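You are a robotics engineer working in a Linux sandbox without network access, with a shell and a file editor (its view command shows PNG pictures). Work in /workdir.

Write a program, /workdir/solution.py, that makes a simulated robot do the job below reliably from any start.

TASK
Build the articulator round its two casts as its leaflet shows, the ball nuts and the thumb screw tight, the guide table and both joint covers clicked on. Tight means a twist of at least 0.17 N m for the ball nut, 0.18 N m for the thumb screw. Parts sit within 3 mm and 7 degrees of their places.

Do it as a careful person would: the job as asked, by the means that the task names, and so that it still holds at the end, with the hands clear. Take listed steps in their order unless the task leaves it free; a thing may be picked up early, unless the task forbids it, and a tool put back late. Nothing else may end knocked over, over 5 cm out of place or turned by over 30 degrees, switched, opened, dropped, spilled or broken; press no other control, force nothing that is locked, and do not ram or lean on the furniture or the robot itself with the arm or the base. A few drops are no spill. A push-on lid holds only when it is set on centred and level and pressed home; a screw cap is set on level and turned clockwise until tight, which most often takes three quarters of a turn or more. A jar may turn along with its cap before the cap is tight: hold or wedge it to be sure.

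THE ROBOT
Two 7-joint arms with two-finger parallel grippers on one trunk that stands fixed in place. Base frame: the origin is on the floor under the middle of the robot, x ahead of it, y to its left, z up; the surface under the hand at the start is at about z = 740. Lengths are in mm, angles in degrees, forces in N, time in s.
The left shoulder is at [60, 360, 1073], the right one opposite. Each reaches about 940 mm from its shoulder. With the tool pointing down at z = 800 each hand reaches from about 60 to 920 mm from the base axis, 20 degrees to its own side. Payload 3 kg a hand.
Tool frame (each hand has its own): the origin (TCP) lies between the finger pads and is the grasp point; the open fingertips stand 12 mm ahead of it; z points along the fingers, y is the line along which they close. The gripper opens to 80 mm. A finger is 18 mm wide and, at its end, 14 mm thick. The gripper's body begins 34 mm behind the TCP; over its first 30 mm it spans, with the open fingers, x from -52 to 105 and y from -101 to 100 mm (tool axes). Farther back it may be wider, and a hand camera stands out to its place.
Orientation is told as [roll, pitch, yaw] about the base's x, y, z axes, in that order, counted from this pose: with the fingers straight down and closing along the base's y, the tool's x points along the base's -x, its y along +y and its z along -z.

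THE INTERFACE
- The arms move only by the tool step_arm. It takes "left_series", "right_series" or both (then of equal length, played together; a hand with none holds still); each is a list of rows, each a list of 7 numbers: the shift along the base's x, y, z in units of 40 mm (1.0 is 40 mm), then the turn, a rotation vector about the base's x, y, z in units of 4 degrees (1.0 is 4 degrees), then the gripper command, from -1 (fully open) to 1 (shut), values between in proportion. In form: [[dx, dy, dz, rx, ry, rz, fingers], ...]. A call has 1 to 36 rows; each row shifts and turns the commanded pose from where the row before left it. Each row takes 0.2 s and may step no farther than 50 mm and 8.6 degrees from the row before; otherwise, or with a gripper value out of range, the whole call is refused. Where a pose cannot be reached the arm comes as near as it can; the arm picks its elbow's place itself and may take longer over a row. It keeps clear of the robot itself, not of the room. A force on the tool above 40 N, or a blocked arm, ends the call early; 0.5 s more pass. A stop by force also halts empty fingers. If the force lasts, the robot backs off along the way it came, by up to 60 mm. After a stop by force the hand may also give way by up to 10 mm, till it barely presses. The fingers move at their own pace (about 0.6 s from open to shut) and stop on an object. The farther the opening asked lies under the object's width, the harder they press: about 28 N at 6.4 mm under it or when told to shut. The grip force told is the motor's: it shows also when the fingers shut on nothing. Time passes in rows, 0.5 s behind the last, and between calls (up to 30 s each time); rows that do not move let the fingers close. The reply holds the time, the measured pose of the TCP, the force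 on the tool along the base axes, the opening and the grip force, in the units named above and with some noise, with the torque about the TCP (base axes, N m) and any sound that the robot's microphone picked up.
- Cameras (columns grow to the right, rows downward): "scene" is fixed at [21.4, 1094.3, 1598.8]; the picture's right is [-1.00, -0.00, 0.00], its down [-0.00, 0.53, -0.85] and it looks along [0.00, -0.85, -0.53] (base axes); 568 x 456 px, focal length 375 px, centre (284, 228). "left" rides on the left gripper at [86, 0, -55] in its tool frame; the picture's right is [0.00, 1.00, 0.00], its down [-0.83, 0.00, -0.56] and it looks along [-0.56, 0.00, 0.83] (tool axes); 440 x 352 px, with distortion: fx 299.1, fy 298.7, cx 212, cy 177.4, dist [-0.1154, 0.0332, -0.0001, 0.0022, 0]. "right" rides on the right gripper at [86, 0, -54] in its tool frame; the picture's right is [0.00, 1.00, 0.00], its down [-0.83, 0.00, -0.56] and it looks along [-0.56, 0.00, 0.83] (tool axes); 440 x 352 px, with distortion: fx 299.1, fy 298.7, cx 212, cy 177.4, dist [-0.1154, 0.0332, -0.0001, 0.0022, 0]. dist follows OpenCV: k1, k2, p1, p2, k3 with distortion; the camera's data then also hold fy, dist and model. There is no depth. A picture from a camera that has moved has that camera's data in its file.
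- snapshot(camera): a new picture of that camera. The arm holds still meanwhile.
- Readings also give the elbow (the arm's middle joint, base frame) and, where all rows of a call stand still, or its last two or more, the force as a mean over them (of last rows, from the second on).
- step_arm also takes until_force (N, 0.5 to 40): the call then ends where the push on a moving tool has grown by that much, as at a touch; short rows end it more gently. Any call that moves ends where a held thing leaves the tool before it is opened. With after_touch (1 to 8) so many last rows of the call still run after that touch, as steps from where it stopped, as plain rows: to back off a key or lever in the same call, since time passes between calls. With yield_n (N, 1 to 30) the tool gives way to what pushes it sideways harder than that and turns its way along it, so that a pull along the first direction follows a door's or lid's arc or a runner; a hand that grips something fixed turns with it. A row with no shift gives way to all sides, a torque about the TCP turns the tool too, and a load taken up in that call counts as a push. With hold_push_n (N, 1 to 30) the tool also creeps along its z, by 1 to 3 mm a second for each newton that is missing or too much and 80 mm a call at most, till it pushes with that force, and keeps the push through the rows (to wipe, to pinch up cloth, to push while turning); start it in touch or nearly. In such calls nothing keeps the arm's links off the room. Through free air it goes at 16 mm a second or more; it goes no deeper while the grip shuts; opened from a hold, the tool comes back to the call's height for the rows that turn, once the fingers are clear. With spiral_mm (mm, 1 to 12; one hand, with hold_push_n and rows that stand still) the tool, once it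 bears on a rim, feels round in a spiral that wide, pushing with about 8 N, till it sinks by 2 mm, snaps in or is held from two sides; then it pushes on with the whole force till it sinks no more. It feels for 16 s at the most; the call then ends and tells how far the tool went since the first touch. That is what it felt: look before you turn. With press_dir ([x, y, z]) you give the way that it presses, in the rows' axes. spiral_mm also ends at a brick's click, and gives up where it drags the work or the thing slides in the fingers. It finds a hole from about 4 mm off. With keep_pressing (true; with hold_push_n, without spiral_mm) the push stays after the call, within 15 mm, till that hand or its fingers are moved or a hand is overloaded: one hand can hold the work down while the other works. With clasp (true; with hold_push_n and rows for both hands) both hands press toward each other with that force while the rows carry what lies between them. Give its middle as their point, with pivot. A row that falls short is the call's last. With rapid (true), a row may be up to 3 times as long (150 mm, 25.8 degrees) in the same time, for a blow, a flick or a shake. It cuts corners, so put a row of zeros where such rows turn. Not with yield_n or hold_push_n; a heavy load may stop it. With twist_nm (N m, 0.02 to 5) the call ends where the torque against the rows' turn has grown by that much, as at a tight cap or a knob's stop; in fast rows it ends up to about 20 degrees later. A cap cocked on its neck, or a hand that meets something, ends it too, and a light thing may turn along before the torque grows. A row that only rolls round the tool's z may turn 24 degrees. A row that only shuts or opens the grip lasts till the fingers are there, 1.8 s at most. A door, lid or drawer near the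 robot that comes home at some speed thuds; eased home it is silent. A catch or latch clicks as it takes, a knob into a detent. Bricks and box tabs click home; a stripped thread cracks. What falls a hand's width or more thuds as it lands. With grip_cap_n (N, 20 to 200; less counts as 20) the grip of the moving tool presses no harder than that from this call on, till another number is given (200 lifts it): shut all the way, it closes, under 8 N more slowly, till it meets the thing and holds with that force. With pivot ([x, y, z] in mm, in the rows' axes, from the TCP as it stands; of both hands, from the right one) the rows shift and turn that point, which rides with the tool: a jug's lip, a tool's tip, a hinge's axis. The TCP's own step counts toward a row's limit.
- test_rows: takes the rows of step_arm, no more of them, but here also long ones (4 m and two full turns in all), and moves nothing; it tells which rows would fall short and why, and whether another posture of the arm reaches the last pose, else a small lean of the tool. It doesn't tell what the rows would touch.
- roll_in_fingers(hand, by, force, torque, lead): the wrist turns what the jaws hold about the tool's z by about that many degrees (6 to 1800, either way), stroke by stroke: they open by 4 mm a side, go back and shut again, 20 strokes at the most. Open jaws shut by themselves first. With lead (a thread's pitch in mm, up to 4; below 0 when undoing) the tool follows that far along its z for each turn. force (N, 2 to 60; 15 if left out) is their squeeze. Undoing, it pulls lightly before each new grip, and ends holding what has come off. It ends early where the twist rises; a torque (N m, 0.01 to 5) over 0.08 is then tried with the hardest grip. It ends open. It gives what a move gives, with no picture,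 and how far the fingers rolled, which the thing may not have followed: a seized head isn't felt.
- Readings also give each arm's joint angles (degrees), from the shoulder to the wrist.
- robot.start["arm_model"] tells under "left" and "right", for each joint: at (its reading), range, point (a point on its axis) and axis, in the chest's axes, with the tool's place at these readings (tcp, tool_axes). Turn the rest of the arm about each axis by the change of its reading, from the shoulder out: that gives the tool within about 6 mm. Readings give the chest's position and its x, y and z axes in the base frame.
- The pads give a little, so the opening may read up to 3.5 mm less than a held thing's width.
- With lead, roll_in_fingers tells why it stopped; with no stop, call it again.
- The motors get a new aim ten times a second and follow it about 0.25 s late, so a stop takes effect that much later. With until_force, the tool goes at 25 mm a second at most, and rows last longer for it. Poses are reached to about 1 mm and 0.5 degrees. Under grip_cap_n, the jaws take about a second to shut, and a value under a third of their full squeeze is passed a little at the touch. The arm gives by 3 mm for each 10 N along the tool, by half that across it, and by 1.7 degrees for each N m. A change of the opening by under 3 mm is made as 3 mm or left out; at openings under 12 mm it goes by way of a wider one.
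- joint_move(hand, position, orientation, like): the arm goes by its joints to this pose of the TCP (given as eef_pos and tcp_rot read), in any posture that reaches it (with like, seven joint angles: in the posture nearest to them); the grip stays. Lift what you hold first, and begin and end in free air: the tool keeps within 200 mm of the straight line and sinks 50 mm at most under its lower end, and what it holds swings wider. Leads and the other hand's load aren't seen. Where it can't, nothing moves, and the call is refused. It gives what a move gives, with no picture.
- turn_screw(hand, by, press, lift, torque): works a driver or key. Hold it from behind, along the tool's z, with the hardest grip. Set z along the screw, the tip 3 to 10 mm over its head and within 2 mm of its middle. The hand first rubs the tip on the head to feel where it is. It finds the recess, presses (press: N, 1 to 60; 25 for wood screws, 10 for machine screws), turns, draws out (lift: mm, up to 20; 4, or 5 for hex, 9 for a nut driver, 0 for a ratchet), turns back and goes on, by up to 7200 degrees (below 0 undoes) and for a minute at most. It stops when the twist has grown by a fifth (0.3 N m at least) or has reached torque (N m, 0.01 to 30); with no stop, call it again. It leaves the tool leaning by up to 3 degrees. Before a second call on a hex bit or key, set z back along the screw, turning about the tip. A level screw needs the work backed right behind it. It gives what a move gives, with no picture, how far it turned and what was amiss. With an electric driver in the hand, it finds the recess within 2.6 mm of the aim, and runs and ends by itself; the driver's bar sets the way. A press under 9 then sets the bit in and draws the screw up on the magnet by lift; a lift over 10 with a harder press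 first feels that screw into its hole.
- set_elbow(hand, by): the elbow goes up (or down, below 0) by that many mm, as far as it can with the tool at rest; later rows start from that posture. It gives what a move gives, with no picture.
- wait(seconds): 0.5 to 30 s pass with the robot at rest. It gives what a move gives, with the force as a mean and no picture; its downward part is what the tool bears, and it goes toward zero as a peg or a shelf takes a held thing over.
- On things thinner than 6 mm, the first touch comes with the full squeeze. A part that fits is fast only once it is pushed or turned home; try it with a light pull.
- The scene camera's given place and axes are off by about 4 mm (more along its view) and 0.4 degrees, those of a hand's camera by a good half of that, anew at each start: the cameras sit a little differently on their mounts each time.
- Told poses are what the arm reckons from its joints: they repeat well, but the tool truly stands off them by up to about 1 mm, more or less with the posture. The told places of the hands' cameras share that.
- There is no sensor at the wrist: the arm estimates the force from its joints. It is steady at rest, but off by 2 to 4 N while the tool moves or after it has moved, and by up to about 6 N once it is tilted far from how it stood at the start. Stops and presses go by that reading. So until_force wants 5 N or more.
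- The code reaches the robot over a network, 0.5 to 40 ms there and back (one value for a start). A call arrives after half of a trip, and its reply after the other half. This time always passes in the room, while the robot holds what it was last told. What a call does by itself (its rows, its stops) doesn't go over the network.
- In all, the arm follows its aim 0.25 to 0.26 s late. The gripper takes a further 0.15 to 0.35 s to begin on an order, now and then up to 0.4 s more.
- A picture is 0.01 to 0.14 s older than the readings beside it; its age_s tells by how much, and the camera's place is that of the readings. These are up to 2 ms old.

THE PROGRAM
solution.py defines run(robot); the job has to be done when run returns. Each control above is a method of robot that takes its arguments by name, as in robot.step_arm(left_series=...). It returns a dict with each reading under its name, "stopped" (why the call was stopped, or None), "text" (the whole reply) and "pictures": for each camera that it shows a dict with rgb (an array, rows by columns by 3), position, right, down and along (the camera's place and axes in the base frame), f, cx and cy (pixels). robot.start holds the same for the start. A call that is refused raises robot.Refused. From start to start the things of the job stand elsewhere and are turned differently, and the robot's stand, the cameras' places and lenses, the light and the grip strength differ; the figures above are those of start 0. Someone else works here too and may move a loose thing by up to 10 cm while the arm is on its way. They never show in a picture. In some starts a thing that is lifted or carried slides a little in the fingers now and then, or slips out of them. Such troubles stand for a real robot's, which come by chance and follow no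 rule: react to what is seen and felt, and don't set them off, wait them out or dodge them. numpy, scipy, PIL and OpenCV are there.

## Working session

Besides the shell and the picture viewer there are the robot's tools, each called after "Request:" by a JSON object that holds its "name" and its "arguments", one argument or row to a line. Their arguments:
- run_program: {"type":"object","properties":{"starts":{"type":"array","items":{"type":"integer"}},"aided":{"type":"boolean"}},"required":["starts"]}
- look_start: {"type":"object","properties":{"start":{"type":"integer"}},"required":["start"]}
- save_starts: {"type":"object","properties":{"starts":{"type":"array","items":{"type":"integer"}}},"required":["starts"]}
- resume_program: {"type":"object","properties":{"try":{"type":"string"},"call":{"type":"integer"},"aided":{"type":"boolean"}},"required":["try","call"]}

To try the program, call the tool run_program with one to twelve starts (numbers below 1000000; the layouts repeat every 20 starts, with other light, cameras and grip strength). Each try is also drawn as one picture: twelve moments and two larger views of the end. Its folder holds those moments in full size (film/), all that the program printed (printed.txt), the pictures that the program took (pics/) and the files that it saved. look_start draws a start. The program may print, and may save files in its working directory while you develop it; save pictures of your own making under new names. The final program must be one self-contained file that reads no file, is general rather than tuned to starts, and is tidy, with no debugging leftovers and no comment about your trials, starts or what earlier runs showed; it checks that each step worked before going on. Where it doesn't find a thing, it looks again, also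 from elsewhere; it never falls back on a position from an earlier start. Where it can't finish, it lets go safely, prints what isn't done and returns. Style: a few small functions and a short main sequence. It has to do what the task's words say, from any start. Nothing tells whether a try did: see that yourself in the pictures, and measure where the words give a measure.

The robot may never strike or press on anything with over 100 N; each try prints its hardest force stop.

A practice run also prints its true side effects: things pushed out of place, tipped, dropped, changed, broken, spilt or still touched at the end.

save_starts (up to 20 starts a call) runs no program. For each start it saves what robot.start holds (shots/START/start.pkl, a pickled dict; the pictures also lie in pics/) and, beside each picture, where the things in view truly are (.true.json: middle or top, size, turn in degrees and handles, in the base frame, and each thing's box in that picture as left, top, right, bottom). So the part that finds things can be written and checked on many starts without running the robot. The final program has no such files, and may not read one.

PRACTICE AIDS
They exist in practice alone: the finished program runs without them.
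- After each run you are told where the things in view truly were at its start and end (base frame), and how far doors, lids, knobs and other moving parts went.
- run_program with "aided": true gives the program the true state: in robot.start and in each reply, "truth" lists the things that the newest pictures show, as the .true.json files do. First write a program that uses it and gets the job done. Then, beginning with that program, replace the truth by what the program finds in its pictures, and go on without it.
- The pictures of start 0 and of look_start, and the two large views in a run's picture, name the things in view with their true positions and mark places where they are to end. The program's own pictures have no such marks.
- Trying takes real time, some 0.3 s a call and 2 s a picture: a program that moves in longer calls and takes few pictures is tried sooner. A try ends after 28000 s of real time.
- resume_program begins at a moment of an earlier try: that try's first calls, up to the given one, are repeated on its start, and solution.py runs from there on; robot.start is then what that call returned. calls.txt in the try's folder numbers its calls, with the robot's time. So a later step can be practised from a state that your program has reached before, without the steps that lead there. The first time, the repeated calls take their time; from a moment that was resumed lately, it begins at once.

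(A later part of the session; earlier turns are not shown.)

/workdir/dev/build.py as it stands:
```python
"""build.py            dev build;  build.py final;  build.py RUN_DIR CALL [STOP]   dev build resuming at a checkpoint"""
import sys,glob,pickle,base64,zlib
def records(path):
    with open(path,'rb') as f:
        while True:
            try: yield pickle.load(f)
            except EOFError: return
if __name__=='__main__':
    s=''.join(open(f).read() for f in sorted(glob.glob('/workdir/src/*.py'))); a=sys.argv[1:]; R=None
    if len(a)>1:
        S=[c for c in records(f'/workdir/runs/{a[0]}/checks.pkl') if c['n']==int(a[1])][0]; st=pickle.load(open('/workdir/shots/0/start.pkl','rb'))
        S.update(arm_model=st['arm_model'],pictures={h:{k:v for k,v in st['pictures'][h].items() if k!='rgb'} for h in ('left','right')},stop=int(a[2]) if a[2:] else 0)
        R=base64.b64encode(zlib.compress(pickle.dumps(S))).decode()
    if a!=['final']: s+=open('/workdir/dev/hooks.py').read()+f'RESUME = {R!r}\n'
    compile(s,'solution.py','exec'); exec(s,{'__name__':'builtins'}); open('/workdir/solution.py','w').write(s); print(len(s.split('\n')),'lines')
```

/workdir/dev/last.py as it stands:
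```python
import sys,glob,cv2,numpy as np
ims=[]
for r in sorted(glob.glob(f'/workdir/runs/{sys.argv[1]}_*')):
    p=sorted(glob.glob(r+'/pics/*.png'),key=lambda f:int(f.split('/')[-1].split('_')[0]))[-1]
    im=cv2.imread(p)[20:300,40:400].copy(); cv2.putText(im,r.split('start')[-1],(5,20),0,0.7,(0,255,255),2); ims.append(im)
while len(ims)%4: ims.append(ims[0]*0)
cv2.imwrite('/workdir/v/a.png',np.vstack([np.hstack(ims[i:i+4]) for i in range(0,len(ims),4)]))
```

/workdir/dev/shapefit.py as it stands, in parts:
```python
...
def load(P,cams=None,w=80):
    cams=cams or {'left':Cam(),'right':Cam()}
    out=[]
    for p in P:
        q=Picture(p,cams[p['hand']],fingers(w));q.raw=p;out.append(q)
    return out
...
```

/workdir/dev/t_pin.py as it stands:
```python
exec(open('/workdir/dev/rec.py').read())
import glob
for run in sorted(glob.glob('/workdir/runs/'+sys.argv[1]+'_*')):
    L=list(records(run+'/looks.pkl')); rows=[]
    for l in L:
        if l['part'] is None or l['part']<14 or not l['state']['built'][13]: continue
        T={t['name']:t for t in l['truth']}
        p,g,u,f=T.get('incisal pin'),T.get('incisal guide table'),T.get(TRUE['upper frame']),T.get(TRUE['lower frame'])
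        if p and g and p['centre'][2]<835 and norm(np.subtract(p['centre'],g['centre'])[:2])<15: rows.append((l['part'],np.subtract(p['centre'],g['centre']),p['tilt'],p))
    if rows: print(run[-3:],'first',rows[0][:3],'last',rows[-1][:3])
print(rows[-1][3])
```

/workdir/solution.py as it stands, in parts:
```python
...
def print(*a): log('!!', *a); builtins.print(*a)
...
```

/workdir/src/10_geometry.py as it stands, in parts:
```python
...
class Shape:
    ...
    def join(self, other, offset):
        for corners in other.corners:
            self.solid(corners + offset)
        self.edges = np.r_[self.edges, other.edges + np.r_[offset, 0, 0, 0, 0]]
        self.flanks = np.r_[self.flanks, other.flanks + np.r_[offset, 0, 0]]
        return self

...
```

```bash
cd /workdir; OMP_NUM_THREADS=1 python3 dev/t_pin.py 048 | head -12; for f in runs/048_*/log.txt; do echo "${f:14:3} $(grep -E 'sighted' $f | sed 's/.*sighted tip//' | tr '\n' ' ') tipped:$(grep -c 'tipped True' $f) $(grep 'stack yaws' $f | sed 's/.*yaws//' | tr '\n' ' ')"; done
```

```text
225 first (14, array([-1.,  0., 69.]), 0) last (17, array([-1.,  0., 69.]), 0)
228 first (14, array([-1.,  1., 69.]), 0) last (17, array([ 0.,  1., 69.]), 3)
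233 first (14, array([-1.,  1., 69.]), 0) last (17, array([ 0.,  0., 69.]), 2)
247 first (14, array([-1.,  0., 69.]), 0) last (17, array([ 0.,  0., 69.]), 0)
312 first (14, array([ 0.,  1., 69.]), 0) last (17, array([ 0.,  0., 69.]), 1)
313 first (14, array([-1.,  0., 69.]), 0) last (17, array([-1.,  1., 69.]), 0)
314 first (14, array([ 0.,  1., 69.]), 0) last (17, array([-1.,  1., 69.]), 0)
315 first (14, array([ 0., -1., 69.]), 1) last (17, array([-1.,  0., 69.]), 2)
316 first (14, array([ 0.,  1., 69.]), 0) last (17, array([-1.,  0., 69.]), 0)
317 first (14, array([ 0.,  2., 69.]), 0) last (17, array([-1.,  0., 69.]), 0)
318 first (14, array([-1.,  0., 69.]), 0) last (17, array([ 0.,  0., 69.]), 0)
319 first (14, array([ 0.,  0., 69.]), 2) last (17, array([ 0.,  1., 69.]), 1)
225  [  1.3   0.3 114.2] TRUE d[ 0.4  0.8 -0.6] yaw 0 tilt 1  tipped:0  [-92.0, 1, 2, 4, 4, 6]  [-92.0, 0, 1, 1, 1, 0] 
228  [  4.    0.1 114.5] TRUE d[-0.4 -0.9  0.7] yaw 0 tilt 2  tipped:0  [-91.0, 0, 2, 2, 4, 6]  [-91.0, 0, -1, 0, 1, 0] 
233  [  3.   -0.8 114. ] TRUE d[ 1.2 -0.3  0.2] yaw 0 tilt 1  tipped:0  [-95.0, 0, 2, 2, 3, 5]  [-95.0, -1, -1, -1, -1, -3] 
247  [  1.   -1.5 114.4] TRUE d[ 0.2 -0.5  0.7] yaw 0 tilt 1  tipped:0  [-91.0, 0, 1, 4, 4, 6]  [-91.0, 0, 0, 2, 2, 1] 
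312  [  0.5  -0.7 113.8] TRUE d[-0.4 -0.4  0.9] yaw 0 tilt 1  tipped:0  [-98.0, 0, 1, 3, 3, 5]  [-99.0, 0, 0, 1, 0, -3] 
313  [  0.5  -1.  114.1] TRUE d[0.2 0.8 0.2] yaw 0 tilt 1  tipped:0  [-86.0, 0, 2, 2, 5, 6]  [-86.0, -1, 0, -1, 0, 0] 
314  [  1.7  -0.5 114.1] TRUE d[0.8 0.6 0.9] yaw 0 tilt 1  tipped:0  [-93.0, 1, 3, 3, 4, 6]  [-93.0, 0, 1, 0, 0, -2] 
315  [  0.6  -1.7 113.8] TRUE d[-0.3  1.5  0.7] yaw 0 tilt 1  tipped:0  [-93.0, 0, 3, 3, 5, 6]  [-93.0, 0, 0, -1, -1, -4] 
316  [  1.7  -0.2 114. ] TRUE d[-0.2  0.2  0.8] yaw 0 tilt 0  tipped:0  [-91.0, 1, 1, 2, 4, 6]  [-91.0, -1, -1, -2, -1, -3] 
317  [  1.4  -1.6 114.2] TRUE d[ 0.6  0.6 -0.5] yaw 0 tilt 1  tipped:0  [-70.0, 0, 1, 3, 4, 5]  [-70.0, 0, 0, -1, 0, -1] 
318  [  0.5  -1.7 114.3] TRUE d[ 0.8 -0.2  0.1] yaw 0 tilt 1  tipped:0  [94.0, 0, 2, 2, 2, 4]  [94.0, -1, 0, -2, -2, -4] 
319  [  1.1  -2.6 113.8] TRUE d[0.6 0.5 0.4] yaw 0 tilt 2  tipped:0  [-92.0, 0, 1, 2, 3, 5]  [-93.0, 0, 0, -1, -2, -3] 
```

```bash
cd /workdir && OMP_NUM_THREADS=1 python3 dev/t_tw.py $(ls runs | grep ^048_) 2>&1 | sed 's/long//; s/fine [^|]*//' | cut -c1-130
```

```text
225 11  -0.00±0.10 | 64:19 69:62 74:68w2
225 12  0.14±0.11 | 41:9 53:14 65:38 72:22w3 73:55w6 73:23w7
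225 15  0.09±0.11 | 46:0 58:20 70:27 82:41 88:52
228 11  0.02±0.07 | 52:33 58:32 64:37 70:39 70:33s
228 12  -0.01±0.11 | 40:3 52:7 64:1 72:35 72:26s 72:27s 73:-2s 73:-14s 71:-20s
228 15  -0.01±0.05 | 51:-14 62:3 74:14 80:17 84:17 86:3 91:20 95:31 96:26
233 11  0.07±0.07 | 63:28 69:36 72:29w3 73:22w6
233 12  0.02±0.05 | 55:14 66:40 71:51
233 15  0.04±0.04 | 45:6 57:14 69:15 81:44 88:50
247 11  -0.02±0.10 | 52:5 64:26 69:29 69:9s 69:6 69:7s 69:-21s 70:29 70:28 70:4s 70:-12s 70:26 70:11s
247 12  -0.06±0.09 | 53:0 64:10 72:9 72:19s 73:10s 73:9s 73:35 73:18s 73:-16s 73:17 73:14s 77:-4s
247 15  0.08±0.08 | 46:17 58:16 70:33 76:38 83:46
312 11  0.13±0.06 | 37:-1 48:20 60:27 68:38 68:36 69:26s 70:26s 71:18s 71:25s 70:15 74:32 80:40 85:21 91:38 97:58
312 12  0.09±0.08 | 67:48 73:43
312 15  0.02±0.07 | 46:3 58:-1 70:18 80:17 90:28 95:29 98:38 99:19 99:41
313 11  0.07±0.08 | 65:19w5 68:30w2 68:-18s 69:52 69:29w6
313 12  0.06±0.06 | 60:23 71:51 76:39
313 15  -0.10±0.04 | 48:2 60:5 71:17 78:17 85:28 90:25
314 11  -0.09±0.09 | 69:26 74:47
314 12  0.04±0.07 | 61:28 67:39 73:37
314 15  -0.12±0.08 | 46:-5 58:1 69:0 80:28 87:19 93:53
315 11  -0.05±0.06 | 31:-10 43:9 55:4 66:9 72:22 72:13s 72:-1 72:8 72:-16s 72:13s 72:-16 72:-10 72:21s 73:3s 72:-1 72:-2s
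315 12  0.03±0.05 | 53:-2 64:8 71:37 72:34s
315 15  -0.10±0.09 | 45:-8 57:-4 69:-2 80:15 82:3 84:16 87:22 91:6 92:12 93:22 93:20 93:18 94:11 95:32
316 11  -0.05±0.06 | 48:16 54:17 61:32 67:54
316 12  -0.03±0.09 | 67:28 68:23s 69:18 69:-9 69:-4s 69:20 69:-7 69:2 69:31s 70:13s 70:9 70:-3s 70:-21s
316 15  -0.01±0.07 | 46:10 58:0 70:-3 82:18 88:25 95:55
317 11  -0.03±0.15 | 51:-6 62:10 71:40 71:35s
317 12  0.13±0.08 | 67:33 68:35s 69:17s 69:29s 69:28 69:14 69:-12s 69:29s 69:16s 69:20s
317 15  0.02±0.11 | 49:19 61:20 73:18 84:27 88:21 88:31 89:38 93:10 94:24 95:26 96:34 96:34s 97:34 97:42
318 11  0.14±0.08 | 54:28 64:48 69:33 69:35 69:32 69:39s 69:42s 70:46s 70:45s
318 12  0.08±0.05 | 53:18 64:41 70:52
318 15  0.15±0.06 | 44:12 56:27 68:27 78:44 84:48
319 11  -0.03±0.07 | 52:4 64:20 69:43
319 12  -0.04±0.05 | 66:27 70:31w3
319 15  -0.05±0.06 | 43:-12 54:-6 66:10 78:24 84:29 91:32
```

```bash
cd /workdir && diff -r src old/src_v11 && python3 dev/build.py final && grep -cE "open\(|pickle|truth|DEV" solution.py; python3 - <<'E'
import ast,re
s=open('/workdir/solution.py').read(); t=ast.parse(s)
names=[n.name for n in ast.walk(t) if isinstance(n,(ast.FunctionDef,ast.ClassDef))]+[x.id for n in t.body if isinstance(n,ast.Assign) for tg in n.targets for x in ast.walk(tg) if isinstance(x,ast.Name)]
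print('unused:',[n for n in names if len(re.findall(r'\b'+n+r'\b',s))<2])
E
cp solution.py old/solution_v11_final.py; md5sum solution.py
```

```text
1901 lines
0
unused: []
bd1b6b17afe33d7865bcf07720449bfe  solution.py
```

Request:
{"name": "run_program", "arguments": {
  "starts": [332,333,334,335,336,337,338,339,340,341,342,343],
  "aided": false
}}

```text
start 332: the program ran to its end; ended at 1159 s after 715 calls; force stops 0; side effects: none; picture: runs/049_start332/film.png
truly, at the start (base frame, mm): lower articulator frame middle [572.0, -176.0, 791.0], turned -94.0 degrees; articulator pillar middle [701.0, -382.0, 799.0], turned -91.0 degrees; articulator pillar middle [700.0, -432.0, 799.0], turned -91.0 degrees; articulator crossbar middle [676.0, -11.0, 745.0], turned -87.0 degrees; lower mounting plate middle [498.0, -323.0, 747.0], turned -57.0 degrees; mounted lower cast middle [599.0, -313.0, 757.0], turned 91.0 degrees; wax bite record middle [727.0, -208.0, 744.0], turned -155.0 degrees; mounted upper cast middle [532.0, -459.0, 759.0], turned -10.0 degrees; upper mounting plate middle [358.0, -314.0, 745.0], turned -143.0 degrees; upper articulator frame middle [548.0, -10.0, 745.0], turned -90.0 degrees; incisal pin middle [699.0, -481.0, 804.0], turned -91.0 degrees; ball nut middle [406.0, 84.0, 752.0], turned 10.0 degrees; ball nut middle [689.0, -310.0, 752.0], turned 71.0 degrees; incisal guide table middle [690.0, 70.0, 749.0], turned 75.0 degrees; thumb screw middle [553.0, 143.0, 758.0], turned -175.0 degrees; joint cover middle [371.0, 10.0, 747.0], turned -132.0 degrees
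truly, at the end (base frame, mm): lower articulator frame middle [571.0, -171.0, 791.0], turned -99.0 degrees; articulator pillar middle [647.0, -128.0, 790.0], turned -72.0 degrees; articulator pillar middle [629.0, -236.0, 790.0], turned -60.0 degrees; articulator crossbar middle [638.0, -182.0, 828.0], turned -99.0 degrees; lower mounting plate middle [579.0, -172.0, 764.0], turned -99.0 degrees; mounted lower cast middle [579.0, -173.0, 783.0], turned -98.0 degrees; wax bite record middle [578.0, -172.0, 801.0], turned -98.0 degrees; mounted upper cast middle [579.0, -172.0, 821.0], turned -98.0 degrees; upper mounting plate middle [580.0, -173.0, 840.0], turned -98.0 degrees; upper articulator frame middle [572.0, -171.0, 849.0], turned -99.0 degrees; incisal pin middle [507.0, -162.0, 827.0], turned -83.0 degrees; ball nut middle [646.0, -127.0, 845.0], turned -35.0 degrees; ball nut middle [629.0, -236.0, 845.0], turned 30.0 degrees; incisal guide table middle [508.0, -161.0, 758.0], turned 25.0 degrees; thumb screw middle [580.0, -173.0, 854.0], turned -93.0 degrees; joint cover middle [629.0, -236.0, 862.0], turned -168.0 degrees
Wax bite: stopped in row 16 (right hand): the held thing left the tool; the commanded pose is now the measured one.
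The articulator is built.

start 333: the program ran to its end; ended at 1293 s after 831 calls; force stops 0; side effects: none; picture: runs/049_start333/film.png
truly, at the start (base frame, mm): lower articulator frame middle [672.0, 4.0, 791.0], turned -85.0 degrees; articulator pillar middle [822.0, -150.0, 799.0], turned -90.0 degrees; articulator pillar middle [822.0, -200.0, 799.0], turned -90.0 degrees; articulator crossbar middle [776.0, 194.0, 745.0], turned -89.0 degrees; lower mounting plate middle [595.0, -172.0, 747.0], turned -87.0 degrees; mounted lower cast middle [681.0, -140.0, 757.0], turned -95.0 degrees; wax bite record middle [822.0, -58.0, 744.0], turned -93.0 degrees; mounted upper cast middle [682.0, -229.0, 759.0], turned -94.0 degrees; upper mounting plate middle [484.0, -173.0, 745.0], turned 84.0 degrees; upper articulator frame middle [603.0, 232.0, 745.0], turned -52.0 degrees; incisal pin middle [822.0, -249.0, 804.0], turned -90.0 degrees; ball nut middle [523.0, 24.0, 752.0], turned -116.0 degrees; ball nut middle [584.0, -241.0, 752.0], turned -102.0 degrees; incisal guide table middle [771.0, 195.0, 759.0], turned -57.0 degrees; thumb screw middle [782.0, -192.0, 758.0], turned -35.0 degrees; joint cover middle [823.0, 250.0, 747.0], turned -119.0 degrees
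truly, at the end (base frame, mm): lower articulator frame middle [668.0, 7.0, 791.0], turned -88.0 degrees; articulator pillar middle [733.0, 65.0, 790.0], turned -56.0 degrees; articulator pillar middle [738.0, -45.0, 790.0], turned -43.0 degrees; articulator crossbar middle [735.0, 10.0, 828.0], turned -88.0 degrees; mounted lower cast middle [675.0, 7.0, 783.0], turned -87.0 degrees; wax bite record middle [673.0, 7.0, 801.0], turned -87.0 degrees; mounted upper cast middle [674.0, 8.0, 821.0], turned -87.0 degrees; upper mounting plate middle [674.0, 8.0, 840.0], turned 92.0 degrees; upper articulator frame middle [669.0, 7.0, 849.0], turned -88.0 degrees; ball nut middle [738.0, -45.0, 845.0], turned -149.0 degrees; thumb screw middle [674.0, 8.0, 854.0], turned -14.0 degrees; joint cover middle [737.0, -45.0, 862.0], turned -150.0 degrees; joint cover middle [733.0, 65.0, 862.0], turned 173.0 degrees; flask clamp base middle [650.0, -605.0, 771.0], turned -90.0 degrees; lower flask half middle [595.0, -453.0, 755.0], turned -90.0 degrees
The articulator is built.

start 334: the program ran to its end; ended at 1263 s after 748 calls; force stops 0; side effects: none; picture: runs/049_start334/film.png
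truly, at the start (base frame, mm): lower articulator frame middle [668.0, -34.0, 791.0], turned -90.0 degrees; articulator pillar middle [837.0, -212.0, 799.0], turned -90.0 degrees; articulator pillar middle [837.0, -262.0, 799.0], turned -90.0 degrees; articulator crossbar middle [770.0, 145.0, 745.0], turned -90.0 degrees; lower mounting plate middle [516.0, -153.0, 747.0], turned 1.0 degrees; mounted lower cast middle [537.0, 51.0, 757.0], turned 96.0 degrees; wax bite record middle [657.0, -187.0, 744.0], turned -137.0 degrees; mounted upper cast middle [729.0, -292.0, 759.0], turned -78.0 degrees; upper mounting plate middle [489.0, -251.0, 745.0], turned 92.0 degrees; upper articulator frame middle [647.0, 185.0, 745.0], turned -92.0 degrees; incisal pin middle [838.0, -311.0, 804.0], turned -90.0 degrees; ball nut middle [844.0, 202.0, 752.0], turned -32.0 degrees; ball nut middle [809.0, -70.0, 752.0], turned 55.0 degrees; incisal guide table middle [744.0, 109.0, 749.0], turned -44.0 degrees; thumb screw middle [720.0, 226.0, 764.0], turned 133.0 degrees; joint cover middle [811.0, 147.0, 747.0], turned 3.0 degrees
truly, at the end (base frame, mm): lower articulator frame middle [669.0, -32.0, 791.0], turned -91.0 degrees; articulator pillar middle [736.0, -88.0, 790.0], turned -138.0 degrees; articulator pillar middle [738.0, 22.0, 790.0], turned -79.0 degrees; articulator crossbar middle [737.0, -33.0, 828.0], turned -91.0 degrees; lower mounting plate middle [677.0, -32.0, 764.0], turned 89.0 degrees; mounted lower cast middle [677.0, -32.0, 783.0], turned -90.0 degrees; wax bite record middle [675.0, -32.0, 801.0], turned -91.0 degrees; mounted upper cast middle [676.0, -33.0, 821.0], turned -91.0 degrees; upper mounting plate middle [677.0, -33.0, 840.0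], turned 89.0 degrees; upper articulator frame middle [671.0, -32.0, 849.0], turned -91.0 degrees; incisal pin middle [605.0, -31.0, 827.0], turned -62.0 degrees; ball nut middle [738.0, 22.0, 845.0], turned -82.0 degrees; ball nut middle [736.0, -88.0, 845.0], turned 70.0 degrees; incisal guide table middle [605.0, -31.0, 758.0], turned -29.0 degrees; thumb screw middle [677.0, -33.0, 854.0], turned -87.0 degrees; joint cover middle [738.0, 22.0, 862.0], turned -42.0 degrees
The articulator is built.

start 335: the program ran to its end; ended at 1164 s after 716 calls; force stops 0; side effects: none; picture: runs/049_start335/film.png
truly, at the start (base frame, mm): lower articulator frame middle [643.0, -119.0, 791.0], turned -89.0 degrees; articulator pillar middle [759.0, -327.0, 799.0], turned -83.0 degrees; articulator pillar middle [765.0, -377.0, 799.0], turned -83.0 degrees; articulator crossbar middle [719.0, 68.0, 745.0], turned -92.0 degrees; lower mounting plate middle [372.0, -199.0, 747.0], turned -47.0 degrees; mounted lower cast middle [669.0, -249.0, 757.0], turned 112.0 degrees; wax bite record middle [775.0, -227.0, 744.0], turned -83.0 degrees; mounted upper cast middle [643.0, -374.0, 759.0], turned 173.0 degrees; upper mounting plate middle [555.0, -354.0, 745.0], turned 90.0 degrees; upper articulator frame middle [603.0, 57.0, 745.0], turned -87.0 degrees; incisal pin middle [771.0, -425.0, 804.0], turned -83.0 degrees; ball nut middle [474.0, 110.0, 752.0], turned -162.0 degrees; incisal guide table middle [759.0, -139.0, 749.0], turned 177.0 degrees; thumb screw middle [469.0, -192.0, 758.0], turned -147.0 degrees; joint cover middle [485.0, -1.0, 747.0], turned 101.0 degrees; joint cover middle [790.0, 80.0, 747.0], turned 132.0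 degrees
truly, at the end (base frame, mm): lower articulator frame middle [641.0, -111.0, 791.0], turned -96.0 degrees; articulator pillar middle [714.0, -63.0, 790.0], turned -71.0 degrees; articulator pillar middle [702.0, -173.0, 790.0], turned -55.0 degrees; articulator crossbar middle [708.0, -118.0, 828.0], turned -96.0 degrees; lower mounting plate middle [649.0, -111.0, 764.0], turned -96.0 degrees; mounted lower cast middle [648.0, -112.0, 783.0], turned -96.0 degrees; wax bite record middle [648.0, -111.0, 801.0], turned -96.0 degrees; mounted upper cast middle [648.0, -111.0, 821.0], turned -95.0 degrees; upper mounting plate middle [649.0, -112.0, 840.0], turned 83.0 degrees; upper articulator frame middle [642.0, -110.0, 849.0], turned -97.0 degrees; incisal pin middle [577.0, -103.0, 827.0], turned -54.0 degrees; ball nut middle [714.0, -63.0, 845.0], turned -173.0 degrees; ball nut middle [702.0, -172.0, 845.0], turned -69.0 degrees; incisal guide table middle [577.0, -104.0, 758.0], turned -137.0 degrees; thumb screw middle [649.0, -112.0, 854.0], turned 173.0 degrees; joint cover middle [701.0, -173.0, 862.0], turned 65.0 degrees
Lower cast: the lower cast is not where it lay.
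The articulator is built.

start 336: the program ran to its end; ended at 1191 s after 730 calls; force stops 0; side effects: none; picture: runs/049_start336/film.png
truly, at the start (base frame, mm): lower articulator frame middle [608.0, -165.0, 791.0], turned -89.0 degrees; articulator pillar middle [718.0, -387.0, 799.0], turned -91.0 degrees; articulator pillar middle [717.0, -437.0, 799.0], turned -91.0 degrees; articulator crossbar middle [670.0, -5.0, 745.0], turned -90.0 degrees; lower mounting plate middle [372.0, -296.0, 747.0], turned 125.0 degrees; mounted lower cast middle [562.0, -331.0, 757.0], turned -91.0 degrees; wax bite record middle [730.0, -311.0, 744.0], turned -89.0 degrees; mounted upper cast middle [393.0, -191.0, 759.0], turned 149.0 degrees; upper mounting plate middle [483.0, -447.0, 745.0], turned -23.0 degrees; upper articulator frame middle [547.0, -10.0, 745.0], turned -90.0 degrees; incisal pin middle [715.0, -486.0, 804.0], turned -91.0 degrees; ball nut middle [722.0, 45.0, 752.0], turned 15.0 degrees; ball nut middle [470.0, -226.0, 752.0], turned -99.0 degrees; incisal guide table middle [658.0, -333.0, 749.0], turned 133.0 degrees; thumb screw middle [630.0, -450.0, 758.0], turned -51.0 degrees; joint cover middle [384.0, 8.0, 747.0], turned 138.0 degrees
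truly, at the end (base frame, mm): lower articulator frame middle [609.0, -163.0, 791.0], turned -91.0 degrees; articulator pillar middle [675.0, -219.0, 790.0], turned -45.0 degrees; articulator pillar middle [677.0, -109.0, 790.0], turned -99.0 degrees; articulator crossbar middle [676.0, -164.0, 828.0], turned -91.0 degrees; lower mounting plate middle [617.0, -164.0, 764.0], turned 89.0 degrees; mounted lower cast middle [617.0, -164.0, 783.0], turned -92.0 degrees; wax bite record middle [616.0, -164.0, 801.0], turned -93.0 degrees; mounted upper cast middle [617.0, -165.0, 821.0], turned -94.0 degrees; upper mounting plate middle [617.0, -165.0, 840.0], turned 86.0 degrees; upper articulator frame middle [610.0, -164.0, 849.0], turned -91.0 degrees; incisal pin middle [545.0, -163.0, 827.0], turned -48.0 degrees; ball nut middle [676.0, -220.0, 845.0], turned 23.0 degrees; ball nut middle [677.0, -110.0, 845.0], turned -109.0 degrees; incisal guide table middle [545.0, -162.0, 758.0], turned 89.0 degrees; thumb screw middle [617.0, -165.0, 854.0], turned 26.0 degrees; joint cover middle [677.0, -110.0, 862.0], turned 155.0 degrees
Blue plate: the blue plate is not where it lay.
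Crossbar: stopped in row 5 (right hand): the held thing left the tool; the commanded pose is now the measured one.
The articulator is built.

start 337: the program ran to its end; ended at 1222 s after 709 calls; force stops 0; side effects: none; picture: runs/049_start337/film.png
truly, at the start (base frame, mm): lower articulator frame middle [628.0, -142.0, 791.0], turned -72.0 degrees; articulator pillar middle [764.0, -323.0, 799.0], turned -84.0 degrees; articulator pillar middle [769.0, -373.0, 799.0], turned -84.0 degrees; articulator crossbar middle [720.0, 45.0, 745.0], turned -90.0 degrees; lower mounting plate middle [656.0, -315.0, 747.0], turned 139.0 degrees; mounted lower cast middle [470.0, -170.0, 757.0], turned 94.0 degrees; wax bite record middle [777.0, -230.0, 744.0], turned -89.0 degrees; mounted upper cast middle [353.0, -275.0, 759.0], turned -161.0 degrees; upper mounting plate middle [518.0, -311.0, 745.0], turned -71.0 degrees; upper articulator frame middle [594.0, 69.0, 745.0], turned -79.0 degrees; incisal pin middle [774.0, -421.0, 804.0], turned -84.0 degrees; ball nut middle [344.0, -28.0, 752.0], turned 64.0 degrees; ball nut middle [497.0, -79.0, 752.0], turned -11.0 degrees; incisal guide table middle [773.0, 93.0, 749.0], turned 155.0 degrees; thumb screw middle [458.0, -67.0, 758.0], turned -93.0 degrees; joint cover middle [775.0, -138.0, 747.0], turned -72.0 degrees
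truly, at the end (base frame, mm): lower articulator frame middle [625.0, -138.0, 791.0], turned -74.0 degrees; articulator pillar middle [674.0, -67.0, 790.0], turned -75.0 degrees; articulator crossbar middle [689.0, -119.0, 828.0], turned -74.0 degrees; lower mounting plate middle [633.0, -136.0, 764.0], turned 106.0 degrees; mounted lower cast middle [632.0, -137.0, 783.0], turned -73.0 degrees; wax bite record middle [630.0, -137.0, 801.0], turned -74.0 degrees; mounted upper cast middle [631.0, -138.0, 821.0], turned -73.0 degrees; upper mounting plate middle [632.0, -138.0, 840.0], turned -74.0 degrees; upper articulator frame middle [626.0, -139.0, 849.0], turned -74.0 degrees; incisal pin middle [563.0, -157.0, 827.0], turned -56.0 degrees; ball nut middle [674.0, -67.0, 845.0], turned 29.0 degrees; ball nut middle [705.0, -172.0, 845.0], turned 23.0 degrees; incisal guide table middle [563.0, -157.0, 758.0], turned 42.0 degrees; thumb screw middle [632.0, -138.0, 854.0], turned 111.0 degrees; joint cover middle [705.0, -173.0, 862.0], turned -13.0 degrees; joint cover middle [674.0, -67.0, 862.0], turned -52.0 degrees
Blue plate: the blue plate is not where it lay.
The articulator is built.

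start 338: the program ran to its end; ended at 1157 s after 733 calls; force stops 0; side effects: none; picture: runs/049_start338/film.png
truly, at the start (base frame, mm): lower articulator frame middle [629.0, -159.0, 791.0], turned 94.0 degrees; articulator pillar middle [766.0, -309.0, 799.0], turned -84.0 degrees; articulator pillar middle [771.0, -359.0, 799.0], turned -84.0 degrees; articulator crossbar middle [710.0, 83.0, 745.0], turned -88.0 degrees; lower mounting plate middle [477.0, -302.0, 747.0], turned -154.0 degrees; mounted lower cast middle [677.0, -303.0, 757.0], turned 160.0 degrees; wax bite record middle [767.0, -195.0, 744.0], turned -100.0 degrees; mounted upper cast middle [651.0, -408.0, 759.0], turned 111.0 degrees; upper mounting plate middle [447.0, -413.0, 745.0], turned -139.0 degrees; upper articulator frame middle [575.0, 23.0, 745.0], turned 94.0 degrees; incisal pin middle [776.0, -407.0, 804.0], turned -84.0 degrees; ball nut middle [801.0, 82.0, 752.0], turned -90.0 degrees; ball nut middle [562.0, -269.0, 752.0], turned 175.0 degrees; incisal guide table middle [440.0, -71.0, 749.0], turned -64.0 degrees; thumb screw middle [576.0, 128.0, 758.0], turned -16.0 degrees; joint cover middle [493.0, -134.0, 747.0], turned -43.0 degrees
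truly, at the end (base frame, mm): lower articulator frame middle [628.0, -160.0, 791.0], turned 94.0 degrees; articulator pillar middle [556.0, -110.0, 790.0], turned -45.0 degrees; lower mounting plate middle [621.0, -160.0, 764.0], turned -86.0 degrees; mounted lower cast middle [621.0, -161.0, 783.0], turned 94.0 degrees; wax bite record middle [622.0, -161.0, 801.0], turned 93.0 degrees; mounted upper cast middle [620.0, -161.0, 821.0], turned 93.0 degrees; upper mounting plate middle [619.0, -160.0, 840.0], turned -87.0 degrees; upper articulator frame middle [626.0, -160.0, 849.0], turned 94.0 degrees; incisal pin middle [692.0, -154.0, 827.0], turned -55.0 degrees; ball nut middle [565.0, -220.0, 845.0], turned -60.0 degrees; incisal guide table middle [692.0, -155.0, 758.0], turned -94.0 degrees; thumb screw middle [619.0, -160.0, 854.0], turned 119.0 degrees; joint cover middle [556.0, -110.0, 862.0], turned 13.0 degrees; joint cover middle [564.0, -219.0, 862.0], turned -94.0 degrees; lower flask half middle [545.0, -603.0, 755.0], turned -90.0 degrees; bridge mould middle [545.0, -500.0, 753.0], turned -90.0 degrees
Upper cast: the upper cast is not where it lay.
The articulator is built.

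start 339: the program ran to its end; ended at 1402 s after 804 calls; force stops 0; side effects: none; picture: runs/049_start339/film.png
truly, at the start (base frame, mm): lower articulator frame middle [677.0, -121.0, 791.0], turned -88.0 degrees; articulator pillar middle [840.0, -344.0, 799.0], turned -88.0 degrees; articulator pillar middle [841.0, -394.0, 799.0], turned -88.0 degrees; articulator crossbar middle [773.0, 39.0, 745.0], turned -86.0 degrees; lower mounting plate middle [675.0, -265.0, 747.0], turned -11.0 degrees; mounted lower cast middle [516.0, -114.0, 757.0], turned -87.0 degrees; wax bite record middle [820.0, -248.0, 744.0], turned 168.0 degrees; mounted upper cast middle [641.0, -408.0, 759.0], turned 108.0 degrees; upper mounting plate middle [746.0, -377.0, 745.0], turned -37.0 degrees; upper articulator frame middle [648.0, 40.0, 745.0], turned -90.0 degrees; incisal pin middle [842.0, -443.0, 804.0], turned -88.0 degrees; ball nut middle [832.0, 110.0, 752.0], turned 77.0 degrees; ball nut middle [571.0, -237.0, 752.0], turned -99.0 degrees; incisal guide table middle [648.0, 50.0, 760.0], turned -27.0 degrees; thumb screw middle [870.0, -158.0, 758.0], turned -7.0 degrees; joint cover middle [571.0, -303.0, 747.0], turned -62.0 degrees
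truly, at the end (base frame, mm): lower articulator frame middle [677.0, -122.0, 791.0], turned -91.0 degrees; articulator pillar middle [743.0, -179.0, 790.0], turned -46.0 degrees; articulator crossbar middle [744.0, -124.0, 828.0], turned -91.0 degrees; mounted lower cast middle [684.0, -123.0, 783.0], turned -91.0 degrees; wax bite record middle [683.0, -124.0, 801.0], turned -91.0 degrees; mounted upper cast middle [683.0, -124.0, 821.0], turned -92.0 degrees; upper mounting plate middle [685.0, -124.0, 840.0], turned 89.0 degrees; upper articulator frame middle [678.0, -123.0, 849.0], turned -90.0 degrees; incisal pin middle [613.0, -123.0, 827.0], turned -49.0 degrees; ball nut middle [745.0, -68.0, 845.0], turned -3.0 degrees; ball nut middle [744.0, -178.0, 845.0], turned -108.0 degrees; incisal guide table middle [612.0, -122.0, 758.0], turned -91.0 degrees; thumb screw middle [685.0, -124.0, 854.0], turned -59.0 degrees; lower flask half middle [595.0, -603.0, 755.0], turned -90.0 degrees; bridge mould middle [595.0, -500.0, 753.0], turned -90.0 degrees; flask clamp base middle [650.0, -755.0, 771.0], turned -90.0 degrees
Guide table: it does not come to rest in its place.
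Guide table: the guide table is not where it lay.
Upper cast: stopped in row 4 (right hand): the held thing left the tool; the commanded pose is now the measured one.
The articulator is built.

start 340: the program ran to its end; ended at 1170 s after 751 calls; force stops 0; side effects: none; picture: runs/049_start340/film.png
truly, at the start (base frame, mm): lower articulator frame middle [580.0, -136.0, 791.0], turned -94.0 degrees; articulator pillar middle [725.0, -295.0, 799.0], turned -88.0 degrees; articulator pillar middle [727.0, -345.0, 799.0], turned -88.0 degrees; articulator crossbar middle [670.0, 45.0, 745.0], turned -90.0 degrees; lower mounting plate middle [435.0, -67.0, 747.0], turned -177.0 degrees; mounted lower cast middle [638.0, -301.0, 757.0], turned -43.0 degrees; wax bite record middle [806.0, -395.0, 744.0], turned 76.0 degrees; mounted upper cast middle [580.0, -400.0, 759.0], turned -100.0 degrees; upper mounting plate middle [531.0, -266.0, 745.0], turned -64.0 degrees; upper articulator frame middle [552.0, 65.0, 745.0], turned -98.0 degrees; incisal pin middle [728.0, -394.0, 804.0], turned -88.0 degrees; ball nut middle [440.0, -232.0, 752.0], turned 10.0 degrees; incisal guide table middle [732.0, 74.0, 749.0], turned 180.0 degrees; thumb screw middle [638.0, -19.0, 750.0], turned -21.0 degrees; joint cover middle [425.0, 70.0, 747.0], turned 86.0 degrees; bridge mould middle [495.0, -500.0, 753.0], turned -90.0 degrees
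truly, at the end (base frame, mm): lower articulator frame middle [581.0, -137.0, 791.0], turned -96.0 degrees; articulator pillar middle [654.0, -89.0, 790.0], turned -74.0 degrees; articulator pillar middle [642.0, -198.0, 790.0], turned -53.0 degrees; articulator crossbar middle [648.0, -143.0, 828.0], turned -96.0 degrees; lower mounting plate middle [588.0, -137.0, 764.0], turned -97.0 degrees; mounted lower cast middle [588.0, -137.0, 783.0], turned -97.0 degrees; wax bite record middle [587.0, -138.0, 801.0], turned -97.0 degrees; mounted upper cast middle [587.0, -138.0, 821.0], turned -98.0 degrees; upper mounting plate middle [588.0, -137.0, 840.0], turned -99.0 degrees; upper articulator frame middle [582.0, -136.0, 849.0], turned -96.0 degrees; incisal pin middle [517.0, -129.0, 827.0], turned -122.0 degrees; ball nut middle [642.0, -198.0, 845.0], turned 178.0 degrees; ball nut middle [653.0, -89.0, 845.0], turned 8.0 degrees; incisal guide table middle [516.0, -130.0, 758.0], turned 151.0 degrees; thumb screw middle [588.0, -137.0, 854.0], turned 29.0 degrees; joint cover middle [654.0, -89.0, 862.0], turned 90.0 degrees
Blue plate: the blue plate is not where it lay.
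Thumb screw: stopped in row 9 (left hand): the held thing left the tool; the commanded pose is now the measured one.
The articulator is built.

start 341: the program ran to its end; ended at 904 s after 436 calls; force stops 0; side effects: none; picture: runs/049_start341/film.png
truly, at the start (base frame, mm): lower articulator frame middle [574.0, 21.0, 791.0], turned 88.0 degrees; articulator pillar middle [671.0, -160.0, 799.0], turned -91.0 degrees; articulator pillar middle [671.0, -210.0, 799.0], turned -91.0 degrees; articulator crossbar middle [681.0, 195.0, 745.0], turned -87.0 degrees; lower mounting plate middle [403.0, 4.0, 747.0], turned 25.0 degrees; mounted lower cast middle [521.0, -115.0, 757.0], turned 27.0 degrees; wax bite record middle [727.0, -78.0, 744.0], turned -77.0 degrees; mounted upper cast middle [503.0, -256.0, 759.0], turned 42.0 degrees; upper mounting plate middle [373.0, -199.0, 745.0], turned -167.0 degrees; upper articulator frame middle [556.0, 197.0, 745.0], turned -92.0 degrees; incisal pin middle [670.0, -259.0, 804.0], turned -91.0 degrees; ball nut middle [743.0, 10.0, 752.0], turned 173.0 degrees; incisal guide table middle [672.0, -93.0, 749.0], turned -89.0 degrees; thumb screw middle [830.0, -253.0, 758.0], turned 0.0 degrees; joint cover middle [627.0, 306.0, 747.0], turned -119.0 degrees; joint cover middle [432.0, 94.0, 747.0], turned 67.0 degrees
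truly, at the end (base frame, mm): lower articulator frame middle [572.0, 19.0, 791.0], turned 88.0 degrees; articulator pillar middle [503.0, -34.0, 790.0], turned -83.0 degrees; articulator pillar middle [507.0, 76.0, 790.0], turned -44.0 degrees; articulator crossbar middle [505.0, 22.0, 828.0], turned -92.0 degrees; lower mounting plate middle [565.0, 19.0, 764.0], turned 88.0 degrees; mounted lower cast middle [565.0, 19.0, 783.0], turned 89.0 degrees; wax bite record middle [567.0, 19.0, 801.0], turned 90.0 degrees; mounted upper cast middle [566.0, 19.0, 821.0], turned 91.0 degrees; upper mounting plate middle [566.0, 19.0, 840.0], turned -87.0 degrees; upper articulator frame middle [556.0, 197.0, 745.0], turned -92.0 degrees; incisal pin middle [669.0, -259.0, 804.0], turned -91.0 degrees; ball nut middle [503.0, -34.0, 845.0], turned -46.0 degrees; ball nut middle [743.0, 10.0, 752.0], turned 173.0 degrees; incisal guide table middle [637.0, 17.0, 758.0], turned -106.0 degrees; thumb screw middle [830.0, -253.0, 758.0], turned 0.0 degrees; joint cover middle [627.0, 306.0, 747.0], turned -119.0 degrees
Ball nut: no hand can get at it.
Ball nut: no hand can get at it.
Ball nut: no hand can get at it.
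Ball nut: no hand can get at it.
Ball nut: no hand can get at it.
Ball nut: no hand can get at it.
Stopped: gave up on the ball nut.
Not done: ball nut, upper frame, incisal pin, thumb screw, joint cover, joint cover.

start 342: the program ran to its end; ended at 1826 s after 834 calls; force stops 0; side effects: none; picture: runs/049_start342/film.png
truly, at the start (base frame, mm): lower articulator frame middle [579.0, -75.0, 791.0], turned -91.0 degrees; articulator pillar middle [717.0, -224.0, 799.0], turned -105.0 degrees; articulator pillar middle [704.0, -272.0, 799.0], turned -105.0 degrees; articulator crossbar middle [641.0, 124.0, 745.0], turned -91.0 degrees; lower mounting plate middle [391.0, -161.0, 747.0], turned 122.0 degrees; mounted lower cast middle [320.0, -298.0, 757.0], turned 149.0 degrees; wax bite record middle [714.0, -138.0, 744.0], turned 76.0 degrees; mounted upper cast middle [587.0, -199.0, 759.0], turned -93.0 degrees; upper mounting plate middle [445.0, -267.0, 745.0], turned 30.0 degrees; upper articulator frame middle [531.0, 102.0, 745.0], turned -92.0 degrees; incisal pin middle [691.0, -319.0, 804.0], turned -105.0 degrees; ball nut middle [410.0, -44.0, 752.0], turned -25.0 degrees; ball nut middle [386.0, 88.0, 752.0], turned 131.0 degrees; incisal guide table middle [440.0, -107.0, 749.0], turned 36.0 degrees; thumb screw middle [419.0, 150.0, 758.0], turned -179.0 degrees; joint cover middle [703.0, 141.0, 747.0], turned 167.0 degrees
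truly, at the end (base frame, mm): lower articulator frame middle [579.0, -72.0, 791.0], turned -94.0 degrees; articulator pillar middle [649.0, -22.0, 790.0], turned -80.0 degrees; articulator pillar middle [642.0, -131.0, 790.0], turned -46.0 degrees; articulator crossbar middle [646.0, -76.0, 828.0], turned -94.0 degrees; mounted lower cast middle [586.0, -73.0, 783.0], turned -94.0 degrees; mounted upper cast middle [585.0, -74.0, 821.0], turned -97.0 degrees; upper mounting plate middle [586.0, -74.0, 840.0], turned 81.0 degrees; upper articulator frame middle [579.0, -73.0, 849.0], turned -94.0 degrees; incisal pin middle [514.0, -68.0, 827.0], turned -110.0 degrees; ball nut middle [642.0, -132.0, 845.0], turned -142.0 degrees; incisal guide table middle [514.0, -68.0, 758.0], turned 3.0 degrees; thumb screw middle [586.0, -74.0, 854.0], turned -107.0 degrees; joint cover middle [649.0, -22.0, 862.0], turned 123.0 degrees; joint cover middle [642.0, -132.0, 862.0], turned -21.0 degrees; lower flask half middle [495.0, -553.0, 755.0], turned -90.0 degrees; flask clamp base middle [550.0, -705.0, 771.0], turned -90.0 degrees
Lower cast: the lower cast is not where it lay.
Lower cast: stopped in row 16 (left hand): the held thing left the tool; the commanded pose is now the measured one.
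Wax bite: it does not sit in its place.
Red plate: stopped in row 6 (left hand): the held thing left the tool; the commanded pose is now the measured one.
Ball nut: stopped in row 6 (right hand): the held thing left the tool; the commanded pose is now the measured one.
Ball nut: the ball nut is not where it lay.
The articulator is built.

start 343: the program ran to its end; ended at 1255 s after 735 calls; force stops 0; side effects: none; picture: runs/049_start343/film.png
truly, at the start (base frame, mm): lower articulator frame middle [573.0, -76.0, 791.0], turned -86.0 degrees; articulator pillar middle [731.0, -237.0, 799.0], turned -90.0 degrees; articulator pillar middle [731.0, -287.0, 799.0], turned -90.0 degrees; articulator crossbar middle [659.0, 88.0, 745.0], turned -94.0 degrees; lower mounting plate middle [616.0, -311.0, 747.0], turned 50.0 degrees; mounted lower cast middle [612.0, -205.0, 757.0], turned 103.0 degrees; wax bite record middle [709.0, -159.0, 744.0], turned -84.0 degrees; mounted upper cast middle [346.0, -159.0, 759.0], turned 44.0 degrees; upper mounting plate middle [463.0, -254.0, 745.0], turned 74.0 degrees; upper articulator frame middle [542.0, 158.0, 745.0], turned 176.0 degrees; incisal pin middle [730.0, -336.0, 804.0], turned -90.0 degrees; ball nut middle [751.0, 176.0, 752.0], turned -134.0 degrees; ball nut middle [384.0, 132.0, 752.0], turned 151.0 degrees; incisal guide table middle [731.0, -184.0, 755.0], turned 140.0 degrees; thumb screw middle [403.0, 90.0, 758.0], turned 138.0 degrees; joint cover middle [724.0, -82.0, 747.0], turned -116.0 degrees
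truly, at the end (base frame, mm): lower articulator frame middle [564.0, -66.0, 791.0], turned -95.0 degrees; articulator crossbar middle [631.0, -72.0, 828.0], turned -95.0 degrees; mounted lower cast middle [571.0, -67.0, 783.0], turned -96.0 degrees; mounted upper cast middle [570.0, -68.0, 821.0], turned -97.0 degrees; upper mounting plate middle [571.0, -68.0, 840.0], turned 80.0 degrees; upper articulator frame middle [564.0, -66.0, 849.0], turned -95.0 degrees; ball nut middle [626.0, -127.0, 845.0], turned 161.0 degrees; incisal guide table middle [500.0, -60.0, 758.0], turned 47.0 degrees; thumb screw middle [571.0, -68.0, 854.0], turned -57.0 degrees; joint cover middle [626.0, -127.0, 862.0], turned -18.0 degrees; joint cover middle [636.0, -17.0, 862.0], turned 40.0 degrees; lower flask half middle [495.0, -503.0, 755.0], turned -90.0 degrees; flask clamp base middle [550.0, -655.0, 771.0], turned -90.0 degrees; lower flask half middle [582.0, -503.0, 755.0], turned -90.0 degrees; bridge mould middle [495.0, -400.0, 753.0], turned -90.0 degrees; pressure plate middle [642.0, -655.0, 750.0], turned -90.0 degrees
Blue plate: stopped in row 15 (right hand): the held thing left the tool; the commanded pose is now the measured one.
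The articulator is built.
```

```bash
cd /workdir
python3 - <<'E'
import glob,json,numpy as np,cv2
run='/workdir/runs/049_start341'
fs=sorted(glob.glob(run+'/pics/*.png'),key=lambda f:int(f.split('/')[-1].split('_')[0]))
print(len(fs)); print(' ; '.join(f"{f.split('/')[-1][:-4]} {np.round(json.load(open(f[:-3]+'json'))['position']).astype(int).tolist()}" for f in fs[18:30]+fs[-14:]))
ims=[]
for f in fs[-6:]:
    im=cv2.imread(f); cv2.putText(im,f.split('/')[-1],(5,20),0,0.7,(0,255,255),2); ims.append(im)
cv2.imwrite('/workdir/v/a.png',np.vstack([np.hstack(ims[:3]),np.hstack(ims[3:])]))
E
```

```text
147
041_right [820, -441, 1056] ; 043_right [820, -280, 1057] ; 045_right [821, -130, 1056] ; 048_right [537, -59, 985] ; 050_right [493, 65, 985] ; 053_right [324, -30, 874] ; 055_right [325, -31, 809] ; 058_right [325, -31, 809] ; 061_right [563, -64, 847] ; 069_right [537, -59, 985] ; 072_right [492, 65, 986] ; 074_right [628, -167, 883] ; 446_left [601, 9, 1054] ; 448_left [600, 149, 1054] ; 451_left [820, 149, 1055] ; 453_left [820, 9, 1055] ; 455_left [534, 99, 999] ; 457_left [490, -25, 999] ; 462_left [599, 9, 1053] ; 464_left [599, 149, 1054] ; 467_left [820, 149, 1055] ; 469_left [820, 9, 1056] ; 473_right [601, -130, 1054] ; 475_right [821, -130, 1057] ; 477_right [536, -62, 1000] ; 479_right [491, 62, 1000]
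```

View /workdir/v/a.png

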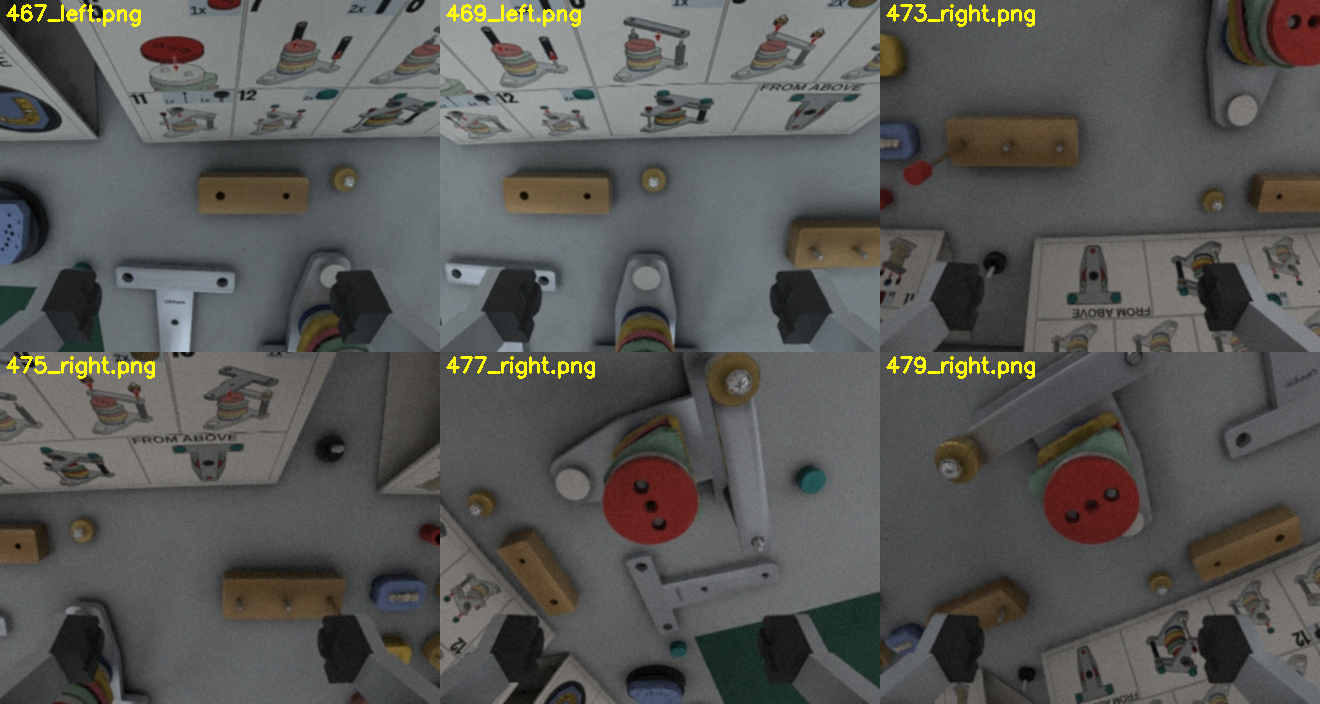

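Request:
{"name": "save_starts", "arguments": {
  "starts": [341]
}}

```text
shots/341: start.pkl, pics/000_scene.true.json, pics/000_right.true.json, pics/000_left.true.json
```

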